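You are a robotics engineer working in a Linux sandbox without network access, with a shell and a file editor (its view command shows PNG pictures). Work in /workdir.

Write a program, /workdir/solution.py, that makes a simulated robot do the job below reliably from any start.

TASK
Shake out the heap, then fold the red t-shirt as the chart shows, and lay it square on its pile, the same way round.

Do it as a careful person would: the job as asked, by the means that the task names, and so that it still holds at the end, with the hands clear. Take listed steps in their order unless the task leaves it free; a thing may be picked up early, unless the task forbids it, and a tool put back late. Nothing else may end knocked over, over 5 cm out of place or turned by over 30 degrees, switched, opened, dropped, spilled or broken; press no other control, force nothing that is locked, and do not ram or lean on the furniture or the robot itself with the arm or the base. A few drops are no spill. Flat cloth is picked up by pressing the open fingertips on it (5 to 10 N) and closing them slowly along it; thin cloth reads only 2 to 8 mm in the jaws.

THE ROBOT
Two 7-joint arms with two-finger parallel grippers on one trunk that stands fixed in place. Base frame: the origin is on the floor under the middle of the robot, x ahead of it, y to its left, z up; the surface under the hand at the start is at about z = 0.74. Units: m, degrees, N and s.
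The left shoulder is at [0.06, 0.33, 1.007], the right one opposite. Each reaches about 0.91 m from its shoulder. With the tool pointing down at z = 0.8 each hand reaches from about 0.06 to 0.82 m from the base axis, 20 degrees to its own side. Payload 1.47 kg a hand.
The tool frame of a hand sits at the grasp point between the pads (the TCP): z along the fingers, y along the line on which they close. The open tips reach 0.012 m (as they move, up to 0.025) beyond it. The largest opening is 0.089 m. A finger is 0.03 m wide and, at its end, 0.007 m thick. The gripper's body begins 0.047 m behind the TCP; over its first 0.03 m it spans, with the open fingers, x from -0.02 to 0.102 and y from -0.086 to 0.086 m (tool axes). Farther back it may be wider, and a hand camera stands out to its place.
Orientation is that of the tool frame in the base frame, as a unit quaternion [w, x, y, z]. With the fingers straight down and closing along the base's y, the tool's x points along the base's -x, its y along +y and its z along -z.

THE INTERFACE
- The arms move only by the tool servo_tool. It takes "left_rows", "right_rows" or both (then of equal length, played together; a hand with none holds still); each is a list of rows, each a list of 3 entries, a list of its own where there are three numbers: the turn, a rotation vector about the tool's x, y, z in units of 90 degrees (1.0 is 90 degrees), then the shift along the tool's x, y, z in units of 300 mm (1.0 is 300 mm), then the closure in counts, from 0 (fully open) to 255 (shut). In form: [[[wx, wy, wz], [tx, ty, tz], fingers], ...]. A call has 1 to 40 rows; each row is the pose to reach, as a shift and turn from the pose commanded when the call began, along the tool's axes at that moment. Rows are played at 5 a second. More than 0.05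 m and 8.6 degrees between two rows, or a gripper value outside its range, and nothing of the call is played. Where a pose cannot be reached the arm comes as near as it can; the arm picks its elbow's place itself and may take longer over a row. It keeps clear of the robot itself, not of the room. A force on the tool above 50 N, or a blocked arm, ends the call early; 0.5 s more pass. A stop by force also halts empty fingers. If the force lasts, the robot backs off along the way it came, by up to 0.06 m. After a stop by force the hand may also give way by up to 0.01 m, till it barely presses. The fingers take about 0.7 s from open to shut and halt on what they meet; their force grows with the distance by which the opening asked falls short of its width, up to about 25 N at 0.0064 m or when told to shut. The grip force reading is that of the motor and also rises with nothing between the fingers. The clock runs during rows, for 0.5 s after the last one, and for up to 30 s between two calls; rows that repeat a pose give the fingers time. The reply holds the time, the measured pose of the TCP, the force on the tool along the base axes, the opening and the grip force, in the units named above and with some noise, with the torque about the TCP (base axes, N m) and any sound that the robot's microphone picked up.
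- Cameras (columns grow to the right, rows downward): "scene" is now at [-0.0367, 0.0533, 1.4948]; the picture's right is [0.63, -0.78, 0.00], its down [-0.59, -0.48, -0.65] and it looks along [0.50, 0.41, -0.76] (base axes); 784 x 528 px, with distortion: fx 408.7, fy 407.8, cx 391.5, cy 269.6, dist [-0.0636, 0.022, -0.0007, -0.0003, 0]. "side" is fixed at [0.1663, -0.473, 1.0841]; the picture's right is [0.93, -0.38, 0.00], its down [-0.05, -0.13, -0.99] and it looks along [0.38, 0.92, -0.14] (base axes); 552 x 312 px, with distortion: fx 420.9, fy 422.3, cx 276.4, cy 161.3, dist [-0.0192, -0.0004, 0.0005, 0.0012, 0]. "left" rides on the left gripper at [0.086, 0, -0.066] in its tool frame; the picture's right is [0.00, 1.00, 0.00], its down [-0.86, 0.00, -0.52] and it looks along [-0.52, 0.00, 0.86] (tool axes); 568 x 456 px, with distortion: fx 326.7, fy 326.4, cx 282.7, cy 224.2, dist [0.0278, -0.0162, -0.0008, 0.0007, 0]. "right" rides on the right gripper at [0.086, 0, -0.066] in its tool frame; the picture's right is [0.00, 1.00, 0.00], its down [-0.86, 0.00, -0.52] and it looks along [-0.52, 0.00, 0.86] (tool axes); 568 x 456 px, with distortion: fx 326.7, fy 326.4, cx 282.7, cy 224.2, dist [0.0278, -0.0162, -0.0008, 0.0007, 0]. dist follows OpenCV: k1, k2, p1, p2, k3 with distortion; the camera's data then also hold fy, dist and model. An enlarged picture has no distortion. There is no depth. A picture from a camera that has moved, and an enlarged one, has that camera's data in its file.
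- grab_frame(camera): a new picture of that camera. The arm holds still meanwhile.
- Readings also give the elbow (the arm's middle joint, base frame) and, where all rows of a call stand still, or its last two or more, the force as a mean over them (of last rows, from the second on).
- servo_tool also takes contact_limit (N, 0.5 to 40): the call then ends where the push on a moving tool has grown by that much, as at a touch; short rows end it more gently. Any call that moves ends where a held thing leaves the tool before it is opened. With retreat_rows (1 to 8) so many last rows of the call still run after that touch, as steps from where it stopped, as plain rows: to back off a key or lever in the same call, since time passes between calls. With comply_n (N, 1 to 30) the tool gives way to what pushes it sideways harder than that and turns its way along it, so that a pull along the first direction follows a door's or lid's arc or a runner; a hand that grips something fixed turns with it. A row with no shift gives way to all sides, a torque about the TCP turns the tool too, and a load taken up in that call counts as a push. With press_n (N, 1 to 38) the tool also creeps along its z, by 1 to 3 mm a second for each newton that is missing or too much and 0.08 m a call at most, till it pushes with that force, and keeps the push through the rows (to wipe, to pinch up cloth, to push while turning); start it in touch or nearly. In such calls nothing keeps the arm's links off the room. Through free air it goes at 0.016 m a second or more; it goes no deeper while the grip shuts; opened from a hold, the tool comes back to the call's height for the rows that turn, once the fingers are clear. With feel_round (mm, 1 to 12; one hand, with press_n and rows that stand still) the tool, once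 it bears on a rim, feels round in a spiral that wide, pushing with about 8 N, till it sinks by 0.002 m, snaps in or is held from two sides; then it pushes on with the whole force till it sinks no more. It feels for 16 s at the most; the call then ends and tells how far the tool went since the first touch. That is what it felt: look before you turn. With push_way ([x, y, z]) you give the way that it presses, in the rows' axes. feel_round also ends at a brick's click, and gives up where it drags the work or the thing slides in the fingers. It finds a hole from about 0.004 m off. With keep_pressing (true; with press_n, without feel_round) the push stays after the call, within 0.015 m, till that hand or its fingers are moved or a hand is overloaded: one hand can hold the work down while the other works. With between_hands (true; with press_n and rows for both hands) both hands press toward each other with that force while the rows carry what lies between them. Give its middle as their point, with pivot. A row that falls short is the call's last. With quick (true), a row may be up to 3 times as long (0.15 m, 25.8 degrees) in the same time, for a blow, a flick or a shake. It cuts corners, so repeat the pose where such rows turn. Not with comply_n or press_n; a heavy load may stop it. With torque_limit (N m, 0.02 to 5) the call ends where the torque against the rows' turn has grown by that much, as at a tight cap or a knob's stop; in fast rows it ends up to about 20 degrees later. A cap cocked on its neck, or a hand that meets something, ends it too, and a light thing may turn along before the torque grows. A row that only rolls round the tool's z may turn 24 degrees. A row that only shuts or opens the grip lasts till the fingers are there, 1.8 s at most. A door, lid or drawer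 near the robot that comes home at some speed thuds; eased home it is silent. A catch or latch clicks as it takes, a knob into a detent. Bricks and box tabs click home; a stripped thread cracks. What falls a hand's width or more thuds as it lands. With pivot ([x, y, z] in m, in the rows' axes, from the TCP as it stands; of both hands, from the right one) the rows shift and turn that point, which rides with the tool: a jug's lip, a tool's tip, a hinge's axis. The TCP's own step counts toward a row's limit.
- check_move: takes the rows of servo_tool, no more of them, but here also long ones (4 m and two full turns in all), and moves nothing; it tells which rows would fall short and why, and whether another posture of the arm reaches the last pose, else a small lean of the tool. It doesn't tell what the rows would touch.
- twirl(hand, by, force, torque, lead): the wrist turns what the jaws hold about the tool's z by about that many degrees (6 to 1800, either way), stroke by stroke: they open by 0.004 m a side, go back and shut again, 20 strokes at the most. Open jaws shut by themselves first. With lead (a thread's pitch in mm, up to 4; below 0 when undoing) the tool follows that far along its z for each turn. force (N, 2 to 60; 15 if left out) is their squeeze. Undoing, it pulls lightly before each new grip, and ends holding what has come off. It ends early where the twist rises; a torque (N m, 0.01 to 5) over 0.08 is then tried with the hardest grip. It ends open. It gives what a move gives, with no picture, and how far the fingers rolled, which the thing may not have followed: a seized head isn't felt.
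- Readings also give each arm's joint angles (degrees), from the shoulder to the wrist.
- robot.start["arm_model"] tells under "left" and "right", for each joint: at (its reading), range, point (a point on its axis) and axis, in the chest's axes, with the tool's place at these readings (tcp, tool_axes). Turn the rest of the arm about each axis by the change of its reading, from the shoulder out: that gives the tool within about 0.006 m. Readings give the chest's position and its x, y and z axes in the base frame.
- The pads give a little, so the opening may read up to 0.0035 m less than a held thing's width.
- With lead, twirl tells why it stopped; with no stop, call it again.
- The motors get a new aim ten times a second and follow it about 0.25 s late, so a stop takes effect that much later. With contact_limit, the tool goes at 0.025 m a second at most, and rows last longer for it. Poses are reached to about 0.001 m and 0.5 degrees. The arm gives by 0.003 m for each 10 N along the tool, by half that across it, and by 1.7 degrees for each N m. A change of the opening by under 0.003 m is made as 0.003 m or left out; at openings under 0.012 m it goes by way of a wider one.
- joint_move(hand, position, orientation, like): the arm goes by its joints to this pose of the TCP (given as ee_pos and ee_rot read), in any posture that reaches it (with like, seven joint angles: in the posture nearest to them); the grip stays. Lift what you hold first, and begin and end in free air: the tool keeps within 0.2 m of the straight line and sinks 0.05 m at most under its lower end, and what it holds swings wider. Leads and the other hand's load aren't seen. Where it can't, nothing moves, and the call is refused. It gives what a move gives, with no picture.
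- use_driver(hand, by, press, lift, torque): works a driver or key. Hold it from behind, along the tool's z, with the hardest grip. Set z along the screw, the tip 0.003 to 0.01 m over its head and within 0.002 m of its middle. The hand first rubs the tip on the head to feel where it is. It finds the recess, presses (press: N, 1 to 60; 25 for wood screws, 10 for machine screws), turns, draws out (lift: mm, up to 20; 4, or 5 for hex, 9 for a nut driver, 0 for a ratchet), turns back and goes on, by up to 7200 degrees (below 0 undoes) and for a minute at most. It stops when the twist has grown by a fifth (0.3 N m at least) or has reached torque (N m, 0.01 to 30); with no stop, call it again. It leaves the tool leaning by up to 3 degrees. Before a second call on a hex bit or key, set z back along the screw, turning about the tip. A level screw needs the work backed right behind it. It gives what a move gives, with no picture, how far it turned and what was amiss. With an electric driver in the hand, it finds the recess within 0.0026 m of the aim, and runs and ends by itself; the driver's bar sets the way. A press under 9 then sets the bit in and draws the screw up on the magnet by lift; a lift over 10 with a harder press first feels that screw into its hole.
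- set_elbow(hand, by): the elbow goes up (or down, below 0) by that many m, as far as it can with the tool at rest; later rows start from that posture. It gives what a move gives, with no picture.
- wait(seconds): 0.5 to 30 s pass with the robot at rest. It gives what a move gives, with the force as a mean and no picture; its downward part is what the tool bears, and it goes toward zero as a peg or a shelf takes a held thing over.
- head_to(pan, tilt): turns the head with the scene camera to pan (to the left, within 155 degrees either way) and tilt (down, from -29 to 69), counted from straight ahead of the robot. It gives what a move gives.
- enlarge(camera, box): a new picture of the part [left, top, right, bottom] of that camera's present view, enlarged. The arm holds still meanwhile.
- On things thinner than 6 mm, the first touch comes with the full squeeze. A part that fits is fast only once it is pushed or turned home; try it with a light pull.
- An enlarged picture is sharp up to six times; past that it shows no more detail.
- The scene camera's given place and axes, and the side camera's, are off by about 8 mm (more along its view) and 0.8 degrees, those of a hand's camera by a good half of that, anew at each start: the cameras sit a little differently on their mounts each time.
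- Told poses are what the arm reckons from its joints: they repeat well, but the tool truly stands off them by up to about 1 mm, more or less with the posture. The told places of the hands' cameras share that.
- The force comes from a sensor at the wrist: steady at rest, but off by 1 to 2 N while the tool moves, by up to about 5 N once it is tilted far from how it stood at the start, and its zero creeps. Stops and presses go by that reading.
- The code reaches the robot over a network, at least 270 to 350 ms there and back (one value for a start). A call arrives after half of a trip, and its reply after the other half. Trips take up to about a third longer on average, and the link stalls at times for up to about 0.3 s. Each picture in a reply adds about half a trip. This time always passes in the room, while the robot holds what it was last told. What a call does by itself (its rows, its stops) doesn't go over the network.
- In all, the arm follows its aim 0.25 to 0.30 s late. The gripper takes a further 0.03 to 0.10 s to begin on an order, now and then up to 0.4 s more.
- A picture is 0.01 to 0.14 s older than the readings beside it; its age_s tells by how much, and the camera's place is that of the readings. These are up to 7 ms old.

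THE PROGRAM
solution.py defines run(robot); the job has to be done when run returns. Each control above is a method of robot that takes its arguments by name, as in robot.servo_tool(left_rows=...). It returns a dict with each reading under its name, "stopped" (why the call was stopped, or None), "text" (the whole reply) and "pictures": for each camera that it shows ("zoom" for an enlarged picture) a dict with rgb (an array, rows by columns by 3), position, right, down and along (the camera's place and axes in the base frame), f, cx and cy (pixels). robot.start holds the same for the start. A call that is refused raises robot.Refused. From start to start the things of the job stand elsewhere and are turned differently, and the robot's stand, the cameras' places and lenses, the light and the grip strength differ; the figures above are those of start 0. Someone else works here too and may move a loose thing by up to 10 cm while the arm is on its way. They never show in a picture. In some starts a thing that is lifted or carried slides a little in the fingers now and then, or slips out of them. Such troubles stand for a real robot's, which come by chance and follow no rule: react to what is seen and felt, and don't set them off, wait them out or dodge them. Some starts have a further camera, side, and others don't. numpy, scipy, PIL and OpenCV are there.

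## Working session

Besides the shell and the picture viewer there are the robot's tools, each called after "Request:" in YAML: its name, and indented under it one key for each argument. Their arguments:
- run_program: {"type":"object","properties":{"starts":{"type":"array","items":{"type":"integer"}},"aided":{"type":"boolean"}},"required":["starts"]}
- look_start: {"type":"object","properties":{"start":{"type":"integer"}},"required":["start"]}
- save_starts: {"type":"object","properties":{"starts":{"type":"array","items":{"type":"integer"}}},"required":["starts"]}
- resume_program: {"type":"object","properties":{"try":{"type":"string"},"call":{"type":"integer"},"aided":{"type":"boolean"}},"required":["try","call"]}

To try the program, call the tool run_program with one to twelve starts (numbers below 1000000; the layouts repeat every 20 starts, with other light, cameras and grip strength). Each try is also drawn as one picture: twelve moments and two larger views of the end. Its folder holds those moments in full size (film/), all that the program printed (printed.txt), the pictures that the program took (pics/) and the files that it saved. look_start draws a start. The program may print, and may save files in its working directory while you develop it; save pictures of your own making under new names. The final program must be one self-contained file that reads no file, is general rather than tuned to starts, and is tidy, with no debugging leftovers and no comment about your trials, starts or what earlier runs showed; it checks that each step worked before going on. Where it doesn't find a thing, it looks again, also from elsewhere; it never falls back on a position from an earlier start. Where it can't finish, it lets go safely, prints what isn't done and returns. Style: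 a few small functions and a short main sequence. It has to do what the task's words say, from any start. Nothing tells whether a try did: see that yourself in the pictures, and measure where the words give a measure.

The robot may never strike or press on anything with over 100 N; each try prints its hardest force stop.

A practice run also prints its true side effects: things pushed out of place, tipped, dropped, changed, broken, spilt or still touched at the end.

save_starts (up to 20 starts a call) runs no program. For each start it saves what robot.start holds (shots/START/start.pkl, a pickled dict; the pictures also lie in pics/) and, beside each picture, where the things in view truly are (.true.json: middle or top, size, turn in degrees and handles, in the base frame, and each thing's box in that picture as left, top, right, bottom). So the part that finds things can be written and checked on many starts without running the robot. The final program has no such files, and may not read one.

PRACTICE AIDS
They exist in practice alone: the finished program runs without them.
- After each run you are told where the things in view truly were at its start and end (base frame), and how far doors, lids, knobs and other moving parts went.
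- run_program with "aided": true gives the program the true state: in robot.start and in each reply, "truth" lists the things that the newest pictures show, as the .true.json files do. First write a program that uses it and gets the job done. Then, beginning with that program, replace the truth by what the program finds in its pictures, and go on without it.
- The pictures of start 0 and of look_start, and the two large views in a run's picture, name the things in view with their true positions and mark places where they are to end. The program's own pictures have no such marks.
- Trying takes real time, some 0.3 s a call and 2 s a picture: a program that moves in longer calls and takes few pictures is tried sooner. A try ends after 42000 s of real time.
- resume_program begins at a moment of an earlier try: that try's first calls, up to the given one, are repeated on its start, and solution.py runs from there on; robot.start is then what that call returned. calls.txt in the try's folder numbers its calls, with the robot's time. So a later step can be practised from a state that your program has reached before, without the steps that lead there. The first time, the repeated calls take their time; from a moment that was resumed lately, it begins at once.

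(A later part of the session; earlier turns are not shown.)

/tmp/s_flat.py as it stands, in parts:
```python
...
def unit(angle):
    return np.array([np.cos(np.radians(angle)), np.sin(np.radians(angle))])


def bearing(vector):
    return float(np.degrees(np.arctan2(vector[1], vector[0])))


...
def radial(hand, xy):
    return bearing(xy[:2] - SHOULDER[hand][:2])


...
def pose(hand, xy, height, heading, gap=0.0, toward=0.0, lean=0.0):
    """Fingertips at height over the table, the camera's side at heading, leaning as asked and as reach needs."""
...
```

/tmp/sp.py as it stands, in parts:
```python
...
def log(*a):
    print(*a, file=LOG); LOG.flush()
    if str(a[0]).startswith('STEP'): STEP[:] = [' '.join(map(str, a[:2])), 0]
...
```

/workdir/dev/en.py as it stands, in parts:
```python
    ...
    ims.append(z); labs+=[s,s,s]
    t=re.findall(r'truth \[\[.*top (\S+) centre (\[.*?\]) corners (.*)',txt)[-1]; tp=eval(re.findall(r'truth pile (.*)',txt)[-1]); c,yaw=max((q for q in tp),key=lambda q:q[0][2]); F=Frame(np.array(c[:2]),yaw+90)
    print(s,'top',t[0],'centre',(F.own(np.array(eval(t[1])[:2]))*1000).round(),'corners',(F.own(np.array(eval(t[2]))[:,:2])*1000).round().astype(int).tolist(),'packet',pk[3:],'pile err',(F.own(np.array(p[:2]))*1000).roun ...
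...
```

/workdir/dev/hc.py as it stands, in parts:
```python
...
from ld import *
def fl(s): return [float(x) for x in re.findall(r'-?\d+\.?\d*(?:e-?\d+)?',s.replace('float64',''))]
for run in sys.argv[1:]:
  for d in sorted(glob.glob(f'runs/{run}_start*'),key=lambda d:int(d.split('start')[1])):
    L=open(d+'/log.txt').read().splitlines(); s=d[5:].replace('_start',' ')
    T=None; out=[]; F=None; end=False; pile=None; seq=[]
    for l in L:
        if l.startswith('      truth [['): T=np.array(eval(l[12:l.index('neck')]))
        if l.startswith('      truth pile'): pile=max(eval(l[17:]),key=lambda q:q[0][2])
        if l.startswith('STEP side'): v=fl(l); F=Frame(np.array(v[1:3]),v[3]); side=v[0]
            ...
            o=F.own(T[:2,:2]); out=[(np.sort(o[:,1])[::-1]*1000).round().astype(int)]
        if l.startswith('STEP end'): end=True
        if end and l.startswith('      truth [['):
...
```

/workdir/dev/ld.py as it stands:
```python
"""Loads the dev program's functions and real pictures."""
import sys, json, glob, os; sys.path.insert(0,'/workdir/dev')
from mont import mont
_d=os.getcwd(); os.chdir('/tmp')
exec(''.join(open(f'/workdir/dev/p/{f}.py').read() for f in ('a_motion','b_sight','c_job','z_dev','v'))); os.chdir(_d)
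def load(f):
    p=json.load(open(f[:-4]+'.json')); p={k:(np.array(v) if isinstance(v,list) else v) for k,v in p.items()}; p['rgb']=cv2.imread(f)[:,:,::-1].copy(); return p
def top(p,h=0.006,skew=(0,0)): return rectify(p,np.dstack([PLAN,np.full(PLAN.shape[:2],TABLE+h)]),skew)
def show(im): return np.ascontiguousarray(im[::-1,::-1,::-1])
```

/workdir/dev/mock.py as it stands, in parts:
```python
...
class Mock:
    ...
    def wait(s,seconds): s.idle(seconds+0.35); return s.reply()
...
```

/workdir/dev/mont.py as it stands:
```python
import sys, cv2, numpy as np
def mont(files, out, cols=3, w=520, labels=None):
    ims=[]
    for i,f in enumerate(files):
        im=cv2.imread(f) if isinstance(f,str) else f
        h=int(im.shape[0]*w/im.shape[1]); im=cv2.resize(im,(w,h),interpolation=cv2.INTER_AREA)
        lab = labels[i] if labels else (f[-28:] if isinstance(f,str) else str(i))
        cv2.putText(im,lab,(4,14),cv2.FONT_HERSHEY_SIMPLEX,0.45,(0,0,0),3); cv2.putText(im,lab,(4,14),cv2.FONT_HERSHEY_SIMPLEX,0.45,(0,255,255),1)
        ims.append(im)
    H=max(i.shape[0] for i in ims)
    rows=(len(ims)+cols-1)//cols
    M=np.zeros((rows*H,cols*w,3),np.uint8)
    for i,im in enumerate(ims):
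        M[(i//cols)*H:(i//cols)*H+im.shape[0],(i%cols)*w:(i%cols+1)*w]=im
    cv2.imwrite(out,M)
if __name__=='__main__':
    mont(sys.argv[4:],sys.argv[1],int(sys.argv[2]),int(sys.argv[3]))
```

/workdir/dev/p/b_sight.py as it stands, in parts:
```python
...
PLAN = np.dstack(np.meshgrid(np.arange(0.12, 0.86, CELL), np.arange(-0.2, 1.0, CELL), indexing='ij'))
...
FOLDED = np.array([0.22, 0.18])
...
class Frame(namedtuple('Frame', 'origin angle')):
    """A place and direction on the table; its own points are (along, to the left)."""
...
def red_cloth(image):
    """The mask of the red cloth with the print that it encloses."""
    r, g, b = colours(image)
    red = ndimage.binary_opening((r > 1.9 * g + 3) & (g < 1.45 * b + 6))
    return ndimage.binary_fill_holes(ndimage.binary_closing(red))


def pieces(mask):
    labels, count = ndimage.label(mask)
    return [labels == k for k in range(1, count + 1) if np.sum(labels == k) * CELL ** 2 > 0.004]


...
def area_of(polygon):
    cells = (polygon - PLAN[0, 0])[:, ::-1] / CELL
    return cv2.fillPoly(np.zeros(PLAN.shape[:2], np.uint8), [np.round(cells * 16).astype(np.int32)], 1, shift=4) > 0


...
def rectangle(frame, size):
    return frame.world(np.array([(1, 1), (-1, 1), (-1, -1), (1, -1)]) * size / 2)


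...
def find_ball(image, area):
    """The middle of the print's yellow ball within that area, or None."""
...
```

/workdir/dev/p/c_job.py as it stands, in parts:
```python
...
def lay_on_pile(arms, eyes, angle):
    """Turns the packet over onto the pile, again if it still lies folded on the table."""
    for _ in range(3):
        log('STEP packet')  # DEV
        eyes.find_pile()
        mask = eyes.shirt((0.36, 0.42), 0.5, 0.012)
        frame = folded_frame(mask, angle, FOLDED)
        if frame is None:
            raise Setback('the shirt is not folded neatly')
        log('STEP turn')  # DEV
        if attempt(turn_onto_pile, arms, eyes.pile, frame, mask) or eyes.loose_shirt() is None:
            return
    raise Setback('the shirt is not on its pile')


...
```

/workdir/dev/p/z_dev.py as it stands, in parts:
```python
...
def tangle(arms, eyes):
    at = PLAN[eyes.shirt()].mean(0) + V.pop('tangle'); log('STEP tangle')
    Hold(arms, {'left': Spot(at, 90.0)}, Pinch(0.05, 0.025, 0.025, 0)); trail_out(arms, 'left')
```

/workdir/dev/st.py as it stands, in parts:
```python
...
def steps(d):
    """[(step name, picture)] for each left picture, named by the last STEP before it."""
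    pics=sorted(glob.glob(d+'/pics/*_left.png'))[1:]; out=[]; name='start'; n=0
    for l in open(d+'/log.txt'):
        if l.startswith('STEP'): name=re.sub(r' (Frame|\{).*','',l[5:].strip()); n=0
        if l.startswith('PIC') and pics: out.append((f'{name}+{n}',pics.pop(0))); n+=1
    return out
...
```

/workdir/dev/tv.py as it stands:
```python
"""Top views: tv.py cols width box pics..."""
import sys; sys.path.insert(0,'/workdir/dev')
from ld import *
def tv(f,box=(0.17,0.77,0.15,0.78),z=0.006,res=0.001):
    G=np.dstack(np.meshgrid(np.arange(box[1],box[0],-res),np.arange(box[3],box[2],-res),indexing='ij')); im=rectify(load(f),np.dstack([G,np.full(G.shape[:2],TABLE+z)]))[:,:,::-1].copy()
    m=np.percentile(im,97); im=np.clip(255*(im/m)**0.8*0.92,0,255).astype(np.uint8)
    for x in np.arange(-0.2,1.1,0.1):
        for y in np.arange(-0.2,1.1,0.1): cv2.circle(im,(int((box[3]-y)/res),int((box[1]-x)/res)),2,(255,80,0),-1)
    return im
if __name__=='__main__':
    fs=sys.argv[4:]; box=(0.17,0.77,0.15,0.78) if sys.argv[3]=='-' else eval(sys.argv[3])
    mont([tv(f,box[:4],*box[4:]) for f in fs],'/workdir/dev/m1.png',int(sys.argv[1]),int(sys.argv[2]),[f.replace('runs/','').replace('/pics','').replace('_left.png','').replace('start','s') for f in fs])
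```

```bash
cd /workdir; cat > dev/hc2.py <<'EOF'
"""hc2.py runs: hem corners and cuffs in the strip, the packet and on the pile (mm from the shirt's own middle line)."""
import sys,re; sys.path.insert(0,'/workdir/dev')
from ld import *
def fl(s): return [float(x) for x in re.findall(r'-?\d+\.?\d*(?:e-?\d+)?',s.replace('float64',''))]
A=[]
for run in sys.argv[1:]:
  for d in sorted(glob.glob(f'runs/{run}_start*'),key=lambda d:int(d.split('start')[1])):
    L=open(d+'/log.txt').read().splitlines(); s=d[5:].replace('_start',' ')
    if any('SLIP' in l or 'tangle' in l[:12] for l in L): continue
    T=None; R={}; end=False
    def own(F):
        o=np.c_[F.own(T[:2,:2]),T[:2,2]-0.74]; return (o[np.argsort(-o[:,1])]*1000).round().astype(int)
    for l in L:
        if l.startswith('      truth [['): T=np.array(eval(l[12:l.index('neck')]))
        if l.startswith('      truth pile'): pile=max(eval(l[17:]),key=lambda q:q[0][2])
        if l.startswith('folded'):
            v=fl(l); F=Frame(np.array(v[:2]),v[2]); R['strip' if v[3]>0.3 else 'packet']=own(F); pa=v[2]
        if l.startswith('STEP end'): end=True
        if end and l.startswith('      truth [['):
            R['end']=own(Frame(np.array(pile[0][:2]),pile[1]+90)); print(s,*[f"{k} {R[k].tolist()}" for k in R],'turn',round(pile[1]+90-pa)); A.append([R[k] for k in ('strip','packet','end')]); break
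A=np.array(A); print(np.median(A,0)); print(np.median(np.diff(A[...,1],axis=1),0), np.std(np.diff(A[...,1],axis=1),0))
EOF
python3 dev/hc2.py 015 016 017 018
```

```text
015 60 strip [[191, 48, 20], [196, -36, 6]] packet [[-74, 35, 22], [-78, -34, 19]] end [[56, 36, 55], [61, -64, 56]] turn 20
015 61 strip [[211, 16, 16], [206, -11, 16]] packet [[-88, 4, 14], [-85, -16, 6]] end [[76, 16, 51], [71, -54, 65]] turn 36
015 62 strip [[208, 26, 5], [196, -37, 23]] packet [[-71, 21, 20], [-72, -16, 12]] end [[61, 45, 51], [55, -68, 55]] turn 26
015 63 strip [[207, 55, 6], [206, -11, 5]] packet [[-73, 54, 18], [-78, -23, 21]] end [[79, 53, 51], [58, -62, 62]] turn 20
015 66 strip [[196, 32, 6], [207, -28, 15]] packet [[-63, 28, 21], [-87, -31, 5]] end [[43, 31, 51], [65, -61, 52]] turn 7
015 67 strip [[202, 56, 10], [209, -74, 6]] packet [[-89, 57, 30], [-89, -55, 27]] end [[75, 38, 57], [59, -127, 40]] turn 47
015 68 strip [[193, 29, 7], [210, -68, 6]] packet [[-57, 23, 19], [-88, -52, 26]] end [[43, 8, 56], [83, -59, 59]] turn 14
015 70 strip [[198, 42, 8], [205, -37, 6]] packet [[-79, 34, 19], [-78, -29, 32]] end [[67, 29, 60], [80, -56, 64]] turn 16
015 73 strip [[206, 41, 7], [209, -52, 7]] packet [[-79, 50, 30], [-79, -56, 29]] end [[72, 34, 54], [59, -73, 61]] turn 27
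015 75 strip [[201, 58, 7], [211, -68, 7]] packet [[-67, 60, 30], [-91, -59, 17]] end [[46, 61, 53], [59, -112, 51]] turn 18
015 78 strip [[201, 19, 7], [204, -1, 17]] packet [[-75, 13, 17], [-90, -10, 4]] end [[60, 25, 52], [78, -41, 57]] turn 30
015 79 strip [[192, 44, 13], [204, -39, 6]] packet [[-77, 34, 11], [-76, -30, 22]] end [[64, 54, 59], [62, -62, 55]] turn 18
016 81 strip [[200, 13, 16], [196, -25, 20]] packet [[-84, 11, 15], [-85, -24, 16]] end [[78, 29, 61], [76, -57, 55]] turn 28
016 85 strip [[210, 29, 9], [207, -32, 7]] packet [[-64, 33, 36], [-60, -35, 29]] end [[27, 36, 56], [26, -35, 53]] turn 12
016 87 strip [[202, 65, 8], [202, -14, 6]] packet [[-67, 67, 18], [-81, -13, 13]] end [[64, 72, 64], [78, -61, 54]] turn 46
016 88 strip [[203, 25, 8], [205, -35, 6]] packet [[-72, 27, 34], [-63, -43, 26]] end [[51, 17, 56], [64, -67, 54]] turn 8
016 89 strip [[208, 38, 7], [201, -4, 10]] packet [[-60, 31, 33], [-57, -7, 13]] end [[61, 45, 54], [38, -45, 53]] turn 21
016 91 strip [[214, 43, 5], [195, -20, 6]] packet [[-97, 41, 16], [-76, -18, 12]] end [[86, 44, 56], [44, -48, 56]] turn 2
016 94 strip [[202, 6, 4], [208, -18, 13]] packet [[-88, 16, 28], [-81, -19, 12]] end [[51, 11, 52], [68, -57, 53]] turn 24
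016 96 strip [[208, 37, 4], [205, -15, 7]] packet [[-74, 35, 31], [-89, -32, 14]] end [[68, 42, 51], [71, -45, 56]] turn 10
017 100 strip [[197, 50, 4], [204, -5, 15]] packet [[-74, 41, 25], [-95, -20, 5]] end [[52, 64, 53], [82, -31, 56]] turn 11
017 102 strip [[202, 40, 8], [207, -40, 7]] packet [[-83, 40, 32], [-85, -36, 20]] end [[74, 47, 54], [75, -57, 67]] turn 23
017 109 strip [[201, 64, 7], [202, -29, 18]] packet [[-64, 68, 30], [-84, -23, 6]] end [[64, 66, 52], [80, -56, 58]] turn 22
017 114 strip [[203, 5, 8], [203, -36, 9]] packet [[-85, 19, 8], [-102, -54, 12]] end [[72, 40, 55], [70, -56, 57]] turn 19
018 1000 strip [[207, 24, 6], [197, -19, 17]] packet [[-89, 16, 19], [-80, -23, 6]] end [[80, 20, 59], [74, -54, 54]] turn 17
018 1001 strip [[190, 55, 28], [200, -28, 22]] packet [[36, 48, 9], [-48, -14, 36]] end [[20, 51, 59], [0, -84, 58]] turn 38
018 1002 strip [[205, 59, 8], [195, -29, 6]] packet [[-74, 50, 19], [-70, -30, 15]] end [[66, 71, 51], [67, -55, 59]] turn 31
018 1005 strip [[191, 39, 19], [203, -19, 17]] packet [[13, 22, 18], [-75, -30, 19]] end [[20, 46, 63], [14, -60, 51]] turn 10
018 1007 strip [[208, 52, 6], [201, -37, 17]] packet [[-67, 60, 27], [-73, -34, 16]] end [[59, 45, 55], [65, -84, 60]] turn 47
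018 1009 strip [[191, 24, 23], [203, -35, 7]] packet [[55, 37, 9], [-43, -3, 42]] end [[-27, 36, 64], [-5, -74, 51]] turn 28
018 1011 strip [[208, 55, 7], [200, -15, 10]] packet [[-76, 54, 18], [-75, -15, 17]] end [[57, 51, 59], [46, -73, 54]] turn 17
018 1014 strip [[205, 38, 6], [202, 0, 15]] packet [[-72, 43, 27], [-79, 1, 7]] end [[40, 66, 51], [30, -14, 51]] turn 16
018 1016 strip [[204, 63, 7], [202, -19, 6]] packet [[68, 1, 12], [20, -4, 22]] end [[-39, 13, 75], [-5, -61, 55]] turn 6
018 1018 strip [[203, 57, 5], [203, -35, 19]] packet [[-82, 53, 19], [-90, -42, 6]] end [[75, 61, 52], [82, -70, 53]] turn 28
018 1020 strip [[209, 27, 10], [206, -44, 7]] packet [[-87, 27, 26], [-76, -48, 32]] end [[83, 36, 63], [69, -54, 63]] turn 23
018 1027 strip [[203, 34, 12], [201, -14, 16]] packet [[-69, 31, 23], [-80, -18, 16]] end [[62, 37, 51], [49, -51, 73]] turn 49
[[[203.   39.5   7. ]
  [203.  -28.5   8. ]]

 [[-74.   34.5  19.5]
  [-79.  -26.5  16. ]]

 [[ 61.5  41.   55. ]
  [ 64.5 -58.   55.5]]]
[[ -2.   -0.5]
 [  4.5 -31. ]] [[12.178 10.78 ]
 [11.797 18.435]]
```

```bash
cd /workdir; for d in runs/00[2367]_* runs/014_* runs/018_start1007 runs/018_start1000 runs/018_start1027; do echo $d $(grep -o "^  t[0-9.]* r[0-9]*" $d/log.txt | sed -n '1p;$p' | tr '\n' ' '); done; head -5 runs/014*/calls.txt; head -c 600 runs/014*/printed.txt; ls -la --time-style=full-iso -d runs/018* | awk '{print $7,$9}'; sed -n 100,129p runs/019_start207/calls.txt | tr '\n' ';'
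```

```text
runs/002_start0
runs/003_start0
runs/006_start0 t15.9 r45 t32.3 r77
runs/007_start0 t18.0 r39 t40.2 r75
runs/014_start58 t168.9 r1641 t249.1 r3112
runs/018_start1007 t10.0 r23 t221.4 r4099
runs/018_start1000 t10.2 r24 t238.3 r4418
runs/018_start1027 t10.4 r23 t233.5 r4272
1 3.5 s joint_move
2 7.0 s joint_move
3 8.5 s head_to
4 10.0 s servo_tool
5 10.4 s grab_frame
01:00:28.107029625 runs/018_start1000
01:20:58.851081536 runs/018_start1001
01:01:24.199031991 runs/018_start1002
00:54:23.259014236 runs/018_start1005
00:55:45.163017691 runs/018_start1007
01:20:21.091079943 runs/018_start1009
01:01:57.503033395 runs/018_start1011
00:53:47.143012713 runs/018_start1014
00:56:29.327019554 runs/018_start1016
01:00:09.771028851 runs/018_start1018
00:57:13.635021422 runs/018_start1020
00:58:39.735025054 runs/018_start1027
100 205.6 s grab_frame;101 208.6 s servo_tool;102 208.9 s grab_frame;103 211.4 s servo_tool;104 211.8 s grab_frame;105 215.3 s servo_tool;106 216.6 s servo_tool;107 217.8 s servo_tool;108 219.1 s servo_tool;109 220.3 s servo_tool;110 222.6 s servo_tool;111 227.6 s servo_tool;112 230.9 s servo_tool;113 232.3 s servo_tool;114 233.6 s servo_tool;115 234.9 s servo_tool;116 236.2 s servo_tool;117 237.5 s servo_tool;118 238.8 s servo_tool;119 240.0 s servo_tool;120 241.3 s servo_tool;121 242.6 s servo_tool;122 243.9 s servo_tool;123 246.9 s servo_tool;124 249.6 s servo_tool;125 249.8 s grab_frame;126 251.8 s servo_tool;127 252.0 s grab_frame;128 254.3 s servo_tool;129 254.6 s grab_frame;grep: runs/002_start0/log.txt: No such file or directory
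grep: runs/003_start0/log.txt: No such file or directory
```

```bash
cd /workdir; cat > dev/sc.py <<'EOF'
"""sc.py runs: silhouette measures of the laid shirt from the first picture over the pile (program's own pile frame and skew)."""
import sys,re; sys.path.insert(0,'/workdir/dev')
from st import *
def fl(s): return [float(x) for x in re.findall(r'-?\d+\.?\d*(?:e-?\d+)?',s.replace('float64',''))]
for run in sys.argv[1:]:
  for d in sorted(glob.glob(f'runs/{run}_start*'),key=lambda d:int(d.split('start')[1])):
    txt=open(d+'/log.txt').read(); s=d[5:].replace('_start',' ')
    if 'STEP end' not in txt or 'SLIP' in txt or 'STEP tangle' in txt: continue
    S=steps(d); k=min(i for i,(n,f) in enumerate(S) if n=='end+0'); pre=txt[:txt.index('STEP end')]; post=txt[txt.index('STEP end'):]
    p=fl(re.findall(r'^pile.*',pre,re.M)[-1]); F=Frame(np.array(p[:2]),p[2])
    im=top(load(S[k][1]),p[5]+0.02,p[6:8]); m=max(pieces(red_cloth(im)),key=lambda q:(q&area_of(rectangle(F,FOLDED))).sum())
    o=F.own(PLAN[m]); e=np.percentile(o,[0.1,99.9],axis=0); r=np.percentile(o,[2,98],axis=0); c=r.mean(0); h=(r[1]-r[0])/0.96/2
    ball=find_ball(im,m); t=re.search(r'truth \[\[.*top (\S+)',post); sl=re.findall(r'lack body (\S+) sleeves (\S+) cover (\S+)',pre)[-1]
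    print(s,'lack',*sl,'| size',(2000*h).round(),'off',(c*1000).round(),'max L/R',round(e[1,1]*1000),round(-e[0,1]*1000),'out L/R',round((e[1,1]-c[1]-h[1])*1000),round((c[1]-h[1]-e[0,1])*1000),'ball',None if ball is None else (F.own(ball)*1000).round(),'top',round((float(t[1])-0.79)*1000), 'h',round(p[5]*1000))
EOF
python3 dev/sc.py 015 016 017 018
```

```text
015 60 lack 0.015 0.038 0.965 | size [230. 181.] off [-0. -2.] max L/R 93 96 out L/R 4 4 ball [-40.   9.] top 36 h 46
015 61 lack 0.018 0.057 0.94 | size [223. 183.] off [-4. -2.] max L/R 95 97 out L/R 5 3 ball [-48.  20.] top 44 h 47
015 62 lack 0.005 0.045 0.967 | size [237. 184.] off [ 2. -8.] max L/R 85 106 out L/R 1 7 ball [-36.  -7.] top 36 h 41
015 63 lack 0.012 0.025 0.97 | size [223. 192.] off [ 1. -3.] max L/R 97 103 out L/R 4 4 ball [-44.  -7.] top 36 h 44
015 66 lack 0.01 0.018 0.99 | size [232. 187.] off [ 2. -2.] max L/R 94 101 out L/R 3 5 ball [-38.   2.] top 35 h 47
015 67 lack 0.002 0.021 0.992 | size [223. 199.] off [ 1. -9.] max L/R 93 118 out L/R 2 10 ball [-45.   1.] top 32 h 37
015 68 lack 0.004 0.022 0.987 | size [225. 188.] off [ 3. -5.] max L/R 92 103 out L/R 4 4 ball [-39.  -9.] top 38 h 46
015 70 lack 0.009 0.019 0.987 | size [224. 180.] off [ 5. -3.] max L/R 91 94 out L/R 4 1 ball [-36.  -2.] top 33 h 38
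015 73 lack 0.011 0.02 0.986 | size [227. 193.] off [ 1. -3.] max L/R 97 103 out L/R 3 4 ball [-39.  -2.] top 31 h 36
015 75 lack 0.003 0.019 0.988 | size [233. 194.] off [ 1. -6.] max L/R 93 111 out L/R 2 8 ball [-37.   1.] top 39 h 49
015 78 lack 0.004 0.047 0.964 | size [227. 177.] off [ 4. -1.] max L/R 90 91 out L/R 3 2 ball [-38.  -1.] top 39 h 48
015 79 lack 0.005 0.043 0.966 | size [233. 184.] off [ 5. -4.] max L/R 94 101 out L/R 6 5 ball [-30.  -6.] top 36 h 40
016 81 lack 0.005 0.038 0.967 | size [221. 180.] off [4. 2.] max L/R 96 91 out L/R 4 3 ball [-38.   9.] top 32 h 40
016 85 lack 0.005 0.039 0.974 | size [231. 175.] off [-12.   2.] max L/R 94 86 out L/R 4 1 ball [-51.   1.] top 40 h 52
016 87 lack 0.007 0.022 0.99 | size [222. 189.] off [5. 1.] max L/R 97 97 out L/R 1 4 ball [-38.   5.] top 32 h 33
016 88 lack 0.008 0.057 0.955 | size [230. 184.] off [ 1. -2.] max L/R 90 98 out L/R 1 4 ball [-39.   3.] top 36 h 40
016 89 lack 0.003 0.042 0.973 | size [234. 188.] off [5. 2.] max L/R 96 93 out L/R 1 1 ball [-29.  13.] top 37 h 45
016 91 lack 0.005 0.023 0.986 | size [219. 191.] off [-0. -1.] max L/R 96 101 out L/R 1 5 ball [-40.  13.] top 42 h 50
016 94 lack 0.012 0.05 0.96 | size [228. 179.] off [4. 3.] max L/R 94 88 out L/R 1 2 ball [-38.  12.] top 37 h 42
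016 96 lack 0.017 0.046 0.959 | size [225. 185.] off [5. 6.] max L/R 101 90 out L/R 2 3 ball [-35.  12.] top 42 h 42
017 100 lack 0.012 0.046 0.957 | size [223. 188.] off [1. 6.] max L/R 104 90 out L/R 4 2 ball [-46.   4.] top 36 h 42
017 102 lack 0.008 0.045 0.958 | size [217. 189.] off [4. 3.] max L/R 99 94 out L/R 1 2 ball [-45.   8.] top 38 h 35
017 109 lack 0.008 0.02 0.985 | size [222. 189.] off [2. 2.] max L/R 103 95 out L/R 6 3 ball [-41.  10.] top 31 h 33
017 114 lack 0.006 0.035 0.972 | size [226. 182.] off [6. 5.] max L/R 99 86 out L/R 3 1 ball [-30.  15.] top 36 h 47
018 1000 lack 0.007 0.031 0.975 | size [219. 188.] off [1. 4.] max L/R 101 92 out L/R 4 2 ball [-43.  20.] top 35 h 44
018 1001 lack 0.006 0.039 0.965 | size [242. 196.] off [-3. -3.] max L/R 96 111 out L/R 1 10 ball [-28.  15.] top 42 h 49
018 1002 lack 0.009 0.02 0.984 | size [228. 191.] off [3. 2.] max L/R 99 96 out L/R 2 2 ball [-34.   3.] top 35 h 36
018 1005 lack 0.004 0.048 0.966 | size [247. 189.] off [-2. -4.] max L/R 94 101 out L/R 3 3 ball [-30.  -5.] top 46 h 40
018 1007 lack 0.006 0.02 0.991 | size [228. 198.] off [ 1. -0.] max L/R 101 103 out L/R 2 4 ball [-39.  18.] top 32 h 39
018 1009 lack 0.002 0.038 0.957 | size [247. 193.] off [-10.  -1.] max L/R 97 101 out L/R 2 3 ball [-45.  12.] top 41 h 48
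018 1011 lack 0.005 0.017 0.986 | size [231. 188.] off [1. 2.] max L/R 97 100 out L/R 1 9 ball [-35.   6.] top 34 h 39
018 1014 lack 0.012 0.05 0.958 | size [250. 187.] off [ 1. -1.] max L/R 96 96 out L/R 4 2 ball [-34.  -7.] top 35 h 42
018 1016 lack 0.005 0.034 0.972 | size [254. 194.] off [-2.  0.] max L/R 102 102 out L/R 5 6 ball [-24.  10.] top 50 h 41
018 1018 lack 0.007 0.022 0.986 | size [230. 195.] off [4. 3.] max L/R 104 100 out L/R 3 5 ball [-36.  10.] top 33 h 45
018 1020 lack 0.011 0.05 0.935 | size [223. 186.] off [6. 1.] max L/R 96 93 out L/R 2 1 ball [-33.   4.] top 37 h 34
018 1027 lack 0.019 0.05 0.928 | size [227. 191.] off [3. 0.] max L/R 97 100 out L/R 1 5 ball [-34.   1.] top 37 h 38
```

```bash
cd /workdir; cat > dev/sl.py <<'EOF'
import sys; sys.path.insert(0,'/workdir/dev')
from tv import *
flat={200:50,201:52,202:50,203:77,204:88,205:49,206:77,207:50,208:85,209:49,210:82,211:49}
ims=[tv(f'runs/019_start{s}/pics/{n:03d}_left.png',(0.17,0.48,0.19,0.76),res=0.0008) for s,n in flat.items()]
mont(ims,'dev/m1.png',3,650,[str(s) for s in flat])
EOF
python3 dev/sl.py
```

```text
(no output)
```

View /workdir/dev/m1.png

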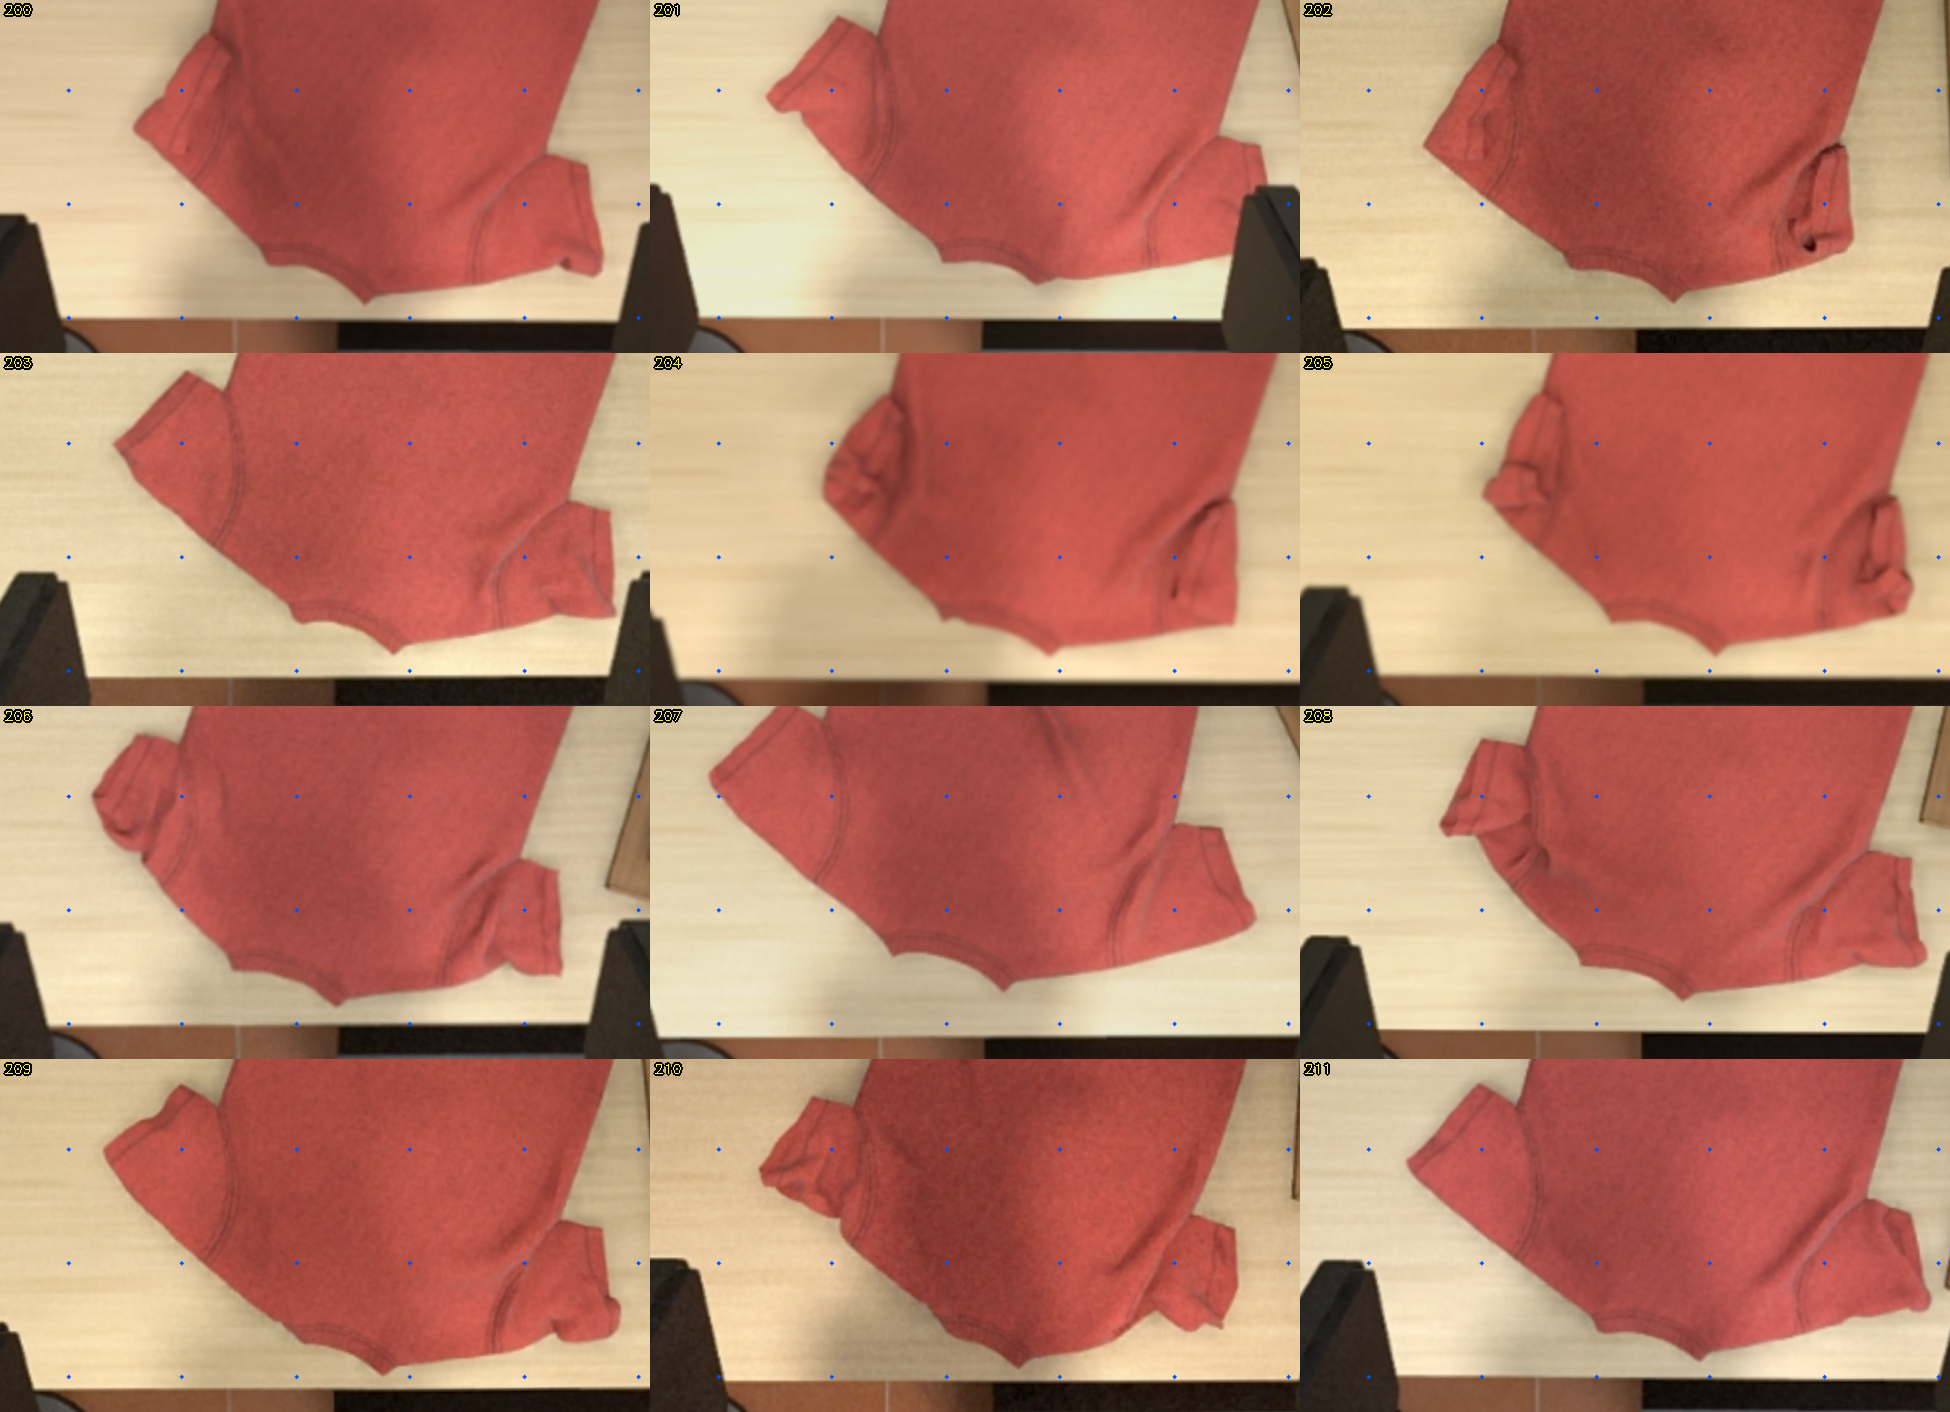

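```bash
cd /workdir; cat > dev/hc3.py <<'EOF'
"""hc3.py runs: sideways lean of the right hand at the packet's pinch against the corner's shift."""
import sys,re; sys.path.insert(0,'/workdir/dev')
from ld import *
def fl(s): return [float(x) for x in re.findall(r'-?\d+\.?\d*(?:e-?\d+)?',s.replace('float64',''))]
A=[]
for run in sys.argv[1:]:
  for d in sorted(glob.glob(f'runs/{run}_start*'),key=lambda d:int(d.split('start')[1])):
    L=open(d+'/log.txt').read().splitlines(); s=d[5:].replace('_start',' ')
    if any('SLIP' in l or 'tangle' in l[:12] for l in L): continue
    T=None; R={}; end=False
    def own(F):
        o=np.c_[F.own(T[:2,:2]),T[:2,2]-0.74]; return (o[np.argsort(-o[:,1])]*1000).round().astype(int)
    for i,l in enumerate(L):
        if l.startswith('      truth [['): T=np.array(eval(l[12:l.index('neck')]))
        if l.startswith('      truth pile'): pile=max(eval(l[17:]),key=lambda q:q[0][2])
        if l.startswith('folded'):
            v=fl(l); F=Frame(np.array(v[:2]),v[2]); R['strip' if v[3]>0.3 else 'packet']=own(F); pa=v[2]
        if l.startswith('STEP turn'):
            m=next(x for x in L[i:] if '|r [' in x); tip=np.array(fl(m[m.index('|r [')+4:])[:3])
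            lean=-13*-unit(pa+90)+12*unit(pa+180)*0; p=pose('right',tip[:2],0.005,radial('right',tip),0,bearing(lean),13); z=p.rot.apply([0,0,1]); side=np.degrees(np.arcsin(z[:2]@unit(pa+90)))
        if l.startswith('STEP end'): end=True
        if end and l.startswith('      truth [['):
            R['end']=own(Frame(np.array(pile[0][:2]),pile[1]+90))
            if R['packet'][:,0].max()<-40: A.append([side,pile[1]+90-pa,R['packet'][1,1],R['end'][1,1],R['packet'][0,1],R['end'][0,1]]); print(s,np.round(A[-1]))
            break
A=np.array(A); print(np.corrcoef(np.c_[A,A[:,3]-A[:,2]].T).round(2))
X=np.c_[np.ones(len(A)),A[:,0]-13,A[:,1],A[:,2]]; b=np.linalg.lstsq(X,A[:,3],rcond=None)[0]; r=A[:,3]-X@b; print(b, r.std(), np.sqrt(np.diag(np.linalg.inv(X.T@X)))*r.std())
EOF
python3 dev/hc3.py 013 015 016 017 018
```

```text
013 40 [ 15.  21. -23. -57.  47.  44.]
013 41 [ 13.  32. -23. -41.  46.  32.]
013 43 [  13.   23.  -39. -105.   59.   68.]
013 44 [ 13.  30. -50. -54.  26.  30.]
013 46 [ 19.   3. -72. -92.  36.  49.]
013 48 [ 16.   7. -30. -55.  65.  60.]
013 55 [  14.   23.  -81. -104.   78.   72.]
013 56 [ 13.  12. -41. -55.  42.  40.]
013 58 [  17.   34.  -43. -107.   69.   71.]
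015 60 [ 15.  20. -34. -64.  35.  36.]
015 61 [ 14.  36. -16. -54.   4.  16.]
015 62 [ 24.  26. -16. -68.  21.  45.]
015 63 [ 13.  20. -23. -62.  54.  53.]
015 66 [ 20.   7. -31. -61.  28.  31.]
015 67 [  24.   47.  -55. -127.   57.   38.]
015 68 [ 16.  14. -52. -59.  23.   8.]
015 70 [ 18.  16. -29. -56.  34.  29.]
015 73 [ 24.  27. -56. -73.  50.  34.]
015 75 [  15.   18.  -59. -112.   60.   61.]
015 78 [ 18.  30. -10. -41.  13.  25.]
015 79 [ 13.  18. -30. -62.  34.  54.]
016 81 [ 15.  28. -24. -57.  11.  29.]
016 85 [ 16.  12. -35. -35.  33.  36.]
016 87 [ 22.  46. -13. -61.  67.  72.]
016 88 [ 17.   8. -43. -67.  27.  17.]
016 89 [ 14.  21.  -7. -45.  31.  45.]
016 91 [ 16.   2. -18. -48.  41.  44.]
016 94 [ 13.  24. -19. -57.  16.  11.]
016 96 [ 15.  10. -32. -45.  35.  42.]
017 100 [ 15.  11. -20. -31.  41.  64.]
017 102 [ 20.  23. -36. -57.  40.  47.]
017 109 [ 16.  22. -23. -56.  68.  66.]
017 114 [ 13.  19. -54. -56.  19.  40.]
018 1000 [ 14.  17. -23. -54.  16.  20.]
018 1002 [ 18.  31. -30. -55.  50.  71.]
018 1007 [ 21.  47. -34. -84.  60.  45.]
018 1011 [ 13.  17. -15. -73.  54.  51.]
018 1014 [ 18.  16.   1. -14.  43.  66.]
018 1018 [ 16.  28. -42. -70.  53.  61.]
018 1020 [ 16.  23. -48. -54.  27.  36.]
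018 1027 [ 24.  49. -18. -51.  31.  37.]
[[ 1.    0.42 -0.02 -0.19  0.11  0.04 -0.23]
 [ 0.42  1.    0.1  -0.26  0.15  0.07 -0.44]
 [-0.02  0.1   1.    0.65 -0.26 -0.05 -0.17]
 [-0.19 -0.26  0.65  1.   -0.48 -0.25  0.64]
 [ 0.11  0.15 -0.26 -0.48  1.    0.79 -0.36]
 [ 0.04  0.07 -0.05 -0.25  0.79  1.   -0.27]
 [-0.23 -0.44 -0.17  0.64 -0.36 -0.27  1.  ]]
[-19.539  -0.325  -0.605   0.872] 15.355884852532425 [7.293 0.788 0.231 0.139]
```

```bash
cd /workdir; cat > solution.py <<'EOF'
import time
def run(robot):
    t=time.time(); print('begin', time.strftime('%H:%M:%S'), robot.start['time'], sorted(robot.start)[:40])
    r=robot.wait(seconds=2); print('truth' in r, [x for x in r.get('truth',[]) if x['name']=='red t-shirt'])
    print('end', time.strftime('%H:%M:%S'), time.time()-t)
EOF
```

```text
(no output)
```

Request:
resume_program:
  try: "019_start207"
  call: 2
  aided: true

```text
start 207: the program ran to its end; ended at 10 s after 1 calls; force stops 0; side effects: none; picture: runs/020_start207/film.png
truly, at the start (base frame, m): red t-shirt middle [0.443, 0.434, 0.772], its own corners (two of the hem, then the upper outer ends) [[0.364, 0.43, 0.741], [0.436, 0.439, 0.741], [0.492, 0.336, 0.741], [0.388, 0.511, 0.741]], the middle of its top edge [0.527, 0.412, 0.745], 20% lying open; folded red t-shirt middle [0.456, 0.071, 0.779], turned -63.0 degrees; folded red t-shirt middle [0.463, 0.076, 0.758], turned -66.0 degrees; shirt board middle [0.458, 0.077, 0.746], turned -65.0 degrees
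truly, at the end (base frame, m): red t-shirt middle [0.443, 0.434, 0.772], its own corners (two of the hem, then the upper outer ends) [[0.364, 0.43, 0.741], [0.436, 0.439, 0.741], [0.492, 0.336, 0.741], [0.388, 0.511, 0.741]], the middle of its top edge [0.527, 0.412, 0.745], 20% lying open; folded red t-shirt middle [0.456, 0.071, 0.779], turned -63.0 degrees; folded red t-shirt middle [0.463, 0.076, 0.758], turned -66.0 degrees
begin 03:15:36 7.3 ['arm_model', 'chest axes', 'chest position', 'head pan, tilt', 'left_ee_pos', 'left_ee_rot', 'left_elbow', 'left_ft_force', 'left_grip_force', 'left_joint angles', 'left_opening', 'left_torque', 'pictures', 'right_ee_pos', 'right_ee_rot', 'right_elbow', 'right_ft_force', 'right_grip_force', 'right_joint angles', 'right_opening', 'right_torque', 'stopped', 'text', 'time', 'truth']
True [{'name': 'red t-shirt', 'centre': [0.443, 0.434, 0.772], 'corners': [[0.342, 0.485, 0.744], [0.491, 0.317, 0.748], [0.541, 0.39, 0.742], [0.372, 0.534, 0.744]], 'top_z': 0.851, 'own_corners': [[0.364, 0.43, 0.741], [0.436, 0.439, 0.741], [0.492, 0.336, 0.741], [0.388, 0.511, 0.741]], 'lies_open': 0.2, 'neck': [0.527, 0.412, 0.745]}]
end 03:15:41 4.444820880889893
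```

Request:
resume_program:
  try: "019_start206"
  call: 2
  aided: true

```text
start 206: the program ran to its end; ended at 10 s after 1 calls; force stops 0; side effects: none; picture: runs/021_start206/film.png
truly, at the start (base frame, m): red t-shirt middle [0.437, 0.416, 0.772], its own corners (two of the hem, then the upper outer ends) [[0.516, 0.42, 0.741], [0.444, 0.411, 0.741], [0.388, 0.514, 0.741], [0.492, 0.339, 0.741]], the middle of its top edge [0.353, 0.438, 0.745], 20% lying open; folded red t-shirt middle [0.403, 0.077, 0.779], turned -106.0 degrees; folded red t-shirt middle [0.413, 0.078, 0.758], turned -108.0 degrees; shirt board middle [0.41, 0.08, 0.746], turned -107.0 degrees
truly, at the end (base frame, m): red t-shirt middle [0.437, 0.416, 0.772], its own corners (two of the hem, then the upper outer ends) [[0.516, 0.42, 0.741], [0.444, 0.411, 0.741], [0.388, 0.514, 0.741], [0.492, 0.339, 0.741]], the middle of its top edge [0.353, 0.438, 0.745], 20% lying open; folded red t-shirt middle [0.403, 0.077, 0.779], turned -106.0 degrees; folded red t-shirt middle [0.413, 0.078, 0.758], turned -108.0 degrees
begin 03:16:45 7.0 ['arm_model', 'chest axes', 'chest position', 'head pan, tilt', 'left_ee_pos', 'left_ee_rot', 'left_elbow', 'left_ft_force', 'left_grip_force', 'left_joint angles', 'left_opening', 'left_torque', 'pictures', 'right_ee_pos', 'right_ee_rot', 'right_elbow', 'right_ft_force', 'right_grip_force', 'right_joint angles', 'right_opening', 'right_torque', 'stopped', 'text', 'time', 'truth']
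True [{'name': 'red t-shirt', 'centre': [0.437, 0.416, 0.772], 'corners': [[0.339, 0.46, 0.742], [0.508, 0.316, 0.744], [0.538, 0.365, 0.744], [0.389, 0.533, 0.748]], 'top_z': 0.851, 'own_corners': [[0.516, 0.42, 0.741], [0.444, 0.411, 0.741], [0.388, 0.514, 0.741], [0.492, 0.339, 0.741]], 'lies_open': 0.2, 'neck': [0.353, 0.438, 0.745]}]
end 03:16:50 4.811713695526123
```

```bash
cd /workdir; cp dev/old/final1.py solution.py; for k in 1 2 3 6 7 8 9 10 13 14 15 18; do echo -n "$k: "; for d in runs/*_start*; do s=${d##*start}; if [ $((s%20)) = $k ] && [ -f $d/pics/000_side.png ]; then echo $s; fi; done | sort -nu | tr '\n' ' '; echo; done; sed -n 335,560p dev/p/c_job.py | grep -n "" | sed -n 1,175p | cut -c1-200 | grep -A22 "def next_flap\|def turn_onto_pile"
```

```text
1: 1 21 41 61 81 201 1001 
2: 2 22 62 102 202 1002 
3: 3 23 43 63 103 203 
6: 6 26 46 66 106 206 
7: 7 27 67 87 107 207 1007 1027 
8: 8 48 68 88 208 
9: 9 29 49 89 109 209 1009 
10: 10 70 110 210 
13: 13 33 73 113 
14: 14 34 54 94 114 1014 
15: 55 75 
18: 58 78 98 118 1018 
24:def next_flap(mask, frame, side, line):
25:    """The cuff, or after it the hem's corner, if it still lies out on that side, with its goal and the height there."""
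26:    width = chest_width(mask, frame, side)
27:    if width > line + 0.04:
28:        cuff = edge_from(mask, frame, (0.118, 0.0), 90 * side)
29:        return cuff, (cuff[0], 2 * side * line - cuff[1]), 0.011 - 0.002 * side
30:    own = frame.own(border(mask))
31:    corner = edge_from(mask, frame, (own[np.argmax(own @ [1, side]), 0] - 0.017, 0.0), 90 * side)
32:    if abs(corner[1]) > SIDE_LINE:
33:        hem = edge_from(mask, frame, (0.3, 0.0), 0)[0]
34:        return corner, (hem - 0.017, 2 * side * HEM_LINE - corner[1]), 0.009
35:    return None
36:
37:
38:def widths(mask, frame):  # DEV
39:    own = frame.own(PLAN[mask])  # DEV
40:    for k in (1, -1): log('   widths', k, [round(1000 * float((own[np.abs(own[:, 0] - s) < 0.003, 1] * k).max(initial=0))) for s in np.arange(0.03, 0.43, 0.03)], 'ends', own[:, 0].min().round(3), o
41:
42:
43:def fold_sides(arms, eyes, frame, mask):
44:    """Folds each side in with its sleeve; the second fold makes up for half of what the first is off."""
45:    line = SIDE_LINE
46:    for side in (1, -1):
--
113:def turn_onto_pile(arms, pile, frame, mask):
114:    """Lifts the packet by its fold, lets the collar touch down at the pile's far edge and lays it toward the robot."""
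115:    collar = frame.own(PLAN[mask])[:, 0].min()
116:    hold = Hold(arms, far_corners(mask, frame), PACKET_PINCH)
117:    start, inward = hold.middle(), -unit(frame.angle)
118:    held = frame.own(start)
119:    hang, line = held[0] - collar, pile.frame.angle + 180 - hold.line + frame.angle
120:    track = Frame(pile.frame.world((-held[0], held[1])), line - 90)
121:    log('packet held', held, 'hang', hang, 'track', track)  # DEV
122:
123:    def leg(s, height):
124:        return hold.both(track.world((s, 0.0)), pile.height + height, line)
125:
126:    hold.carry(hold.both(start + 0.015 * inward, 0.07, hold.line), hold.both(start + 0.08 * inward, 0.19, hold.line),
127:               hold.both(start + 0.1 * inward, 0.31, hold.line), leg(hang + 0.01, hang + 0.055), {'rows': 2})
128:    hold.carry(leg(hang + 0.01, hang + 0.005), leg(0.58 * hang, 0.78 * hang), leg(0.2 * hang, 0.38 * hang), leg(0.0, 0.035), speed=0.16)
129:    arms.feel_down(leg(0.0, 0.03))
130:    let_go(arms, gap=0.04, sweep=-0.035 * unit(track.angle))
131:
132:
133:def lay_on_pile(arms, eyes, angle):
134:    """Turns the packet over onto the pile, again if it still lies folded on the table."""
135:    for _ in range(3):
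```

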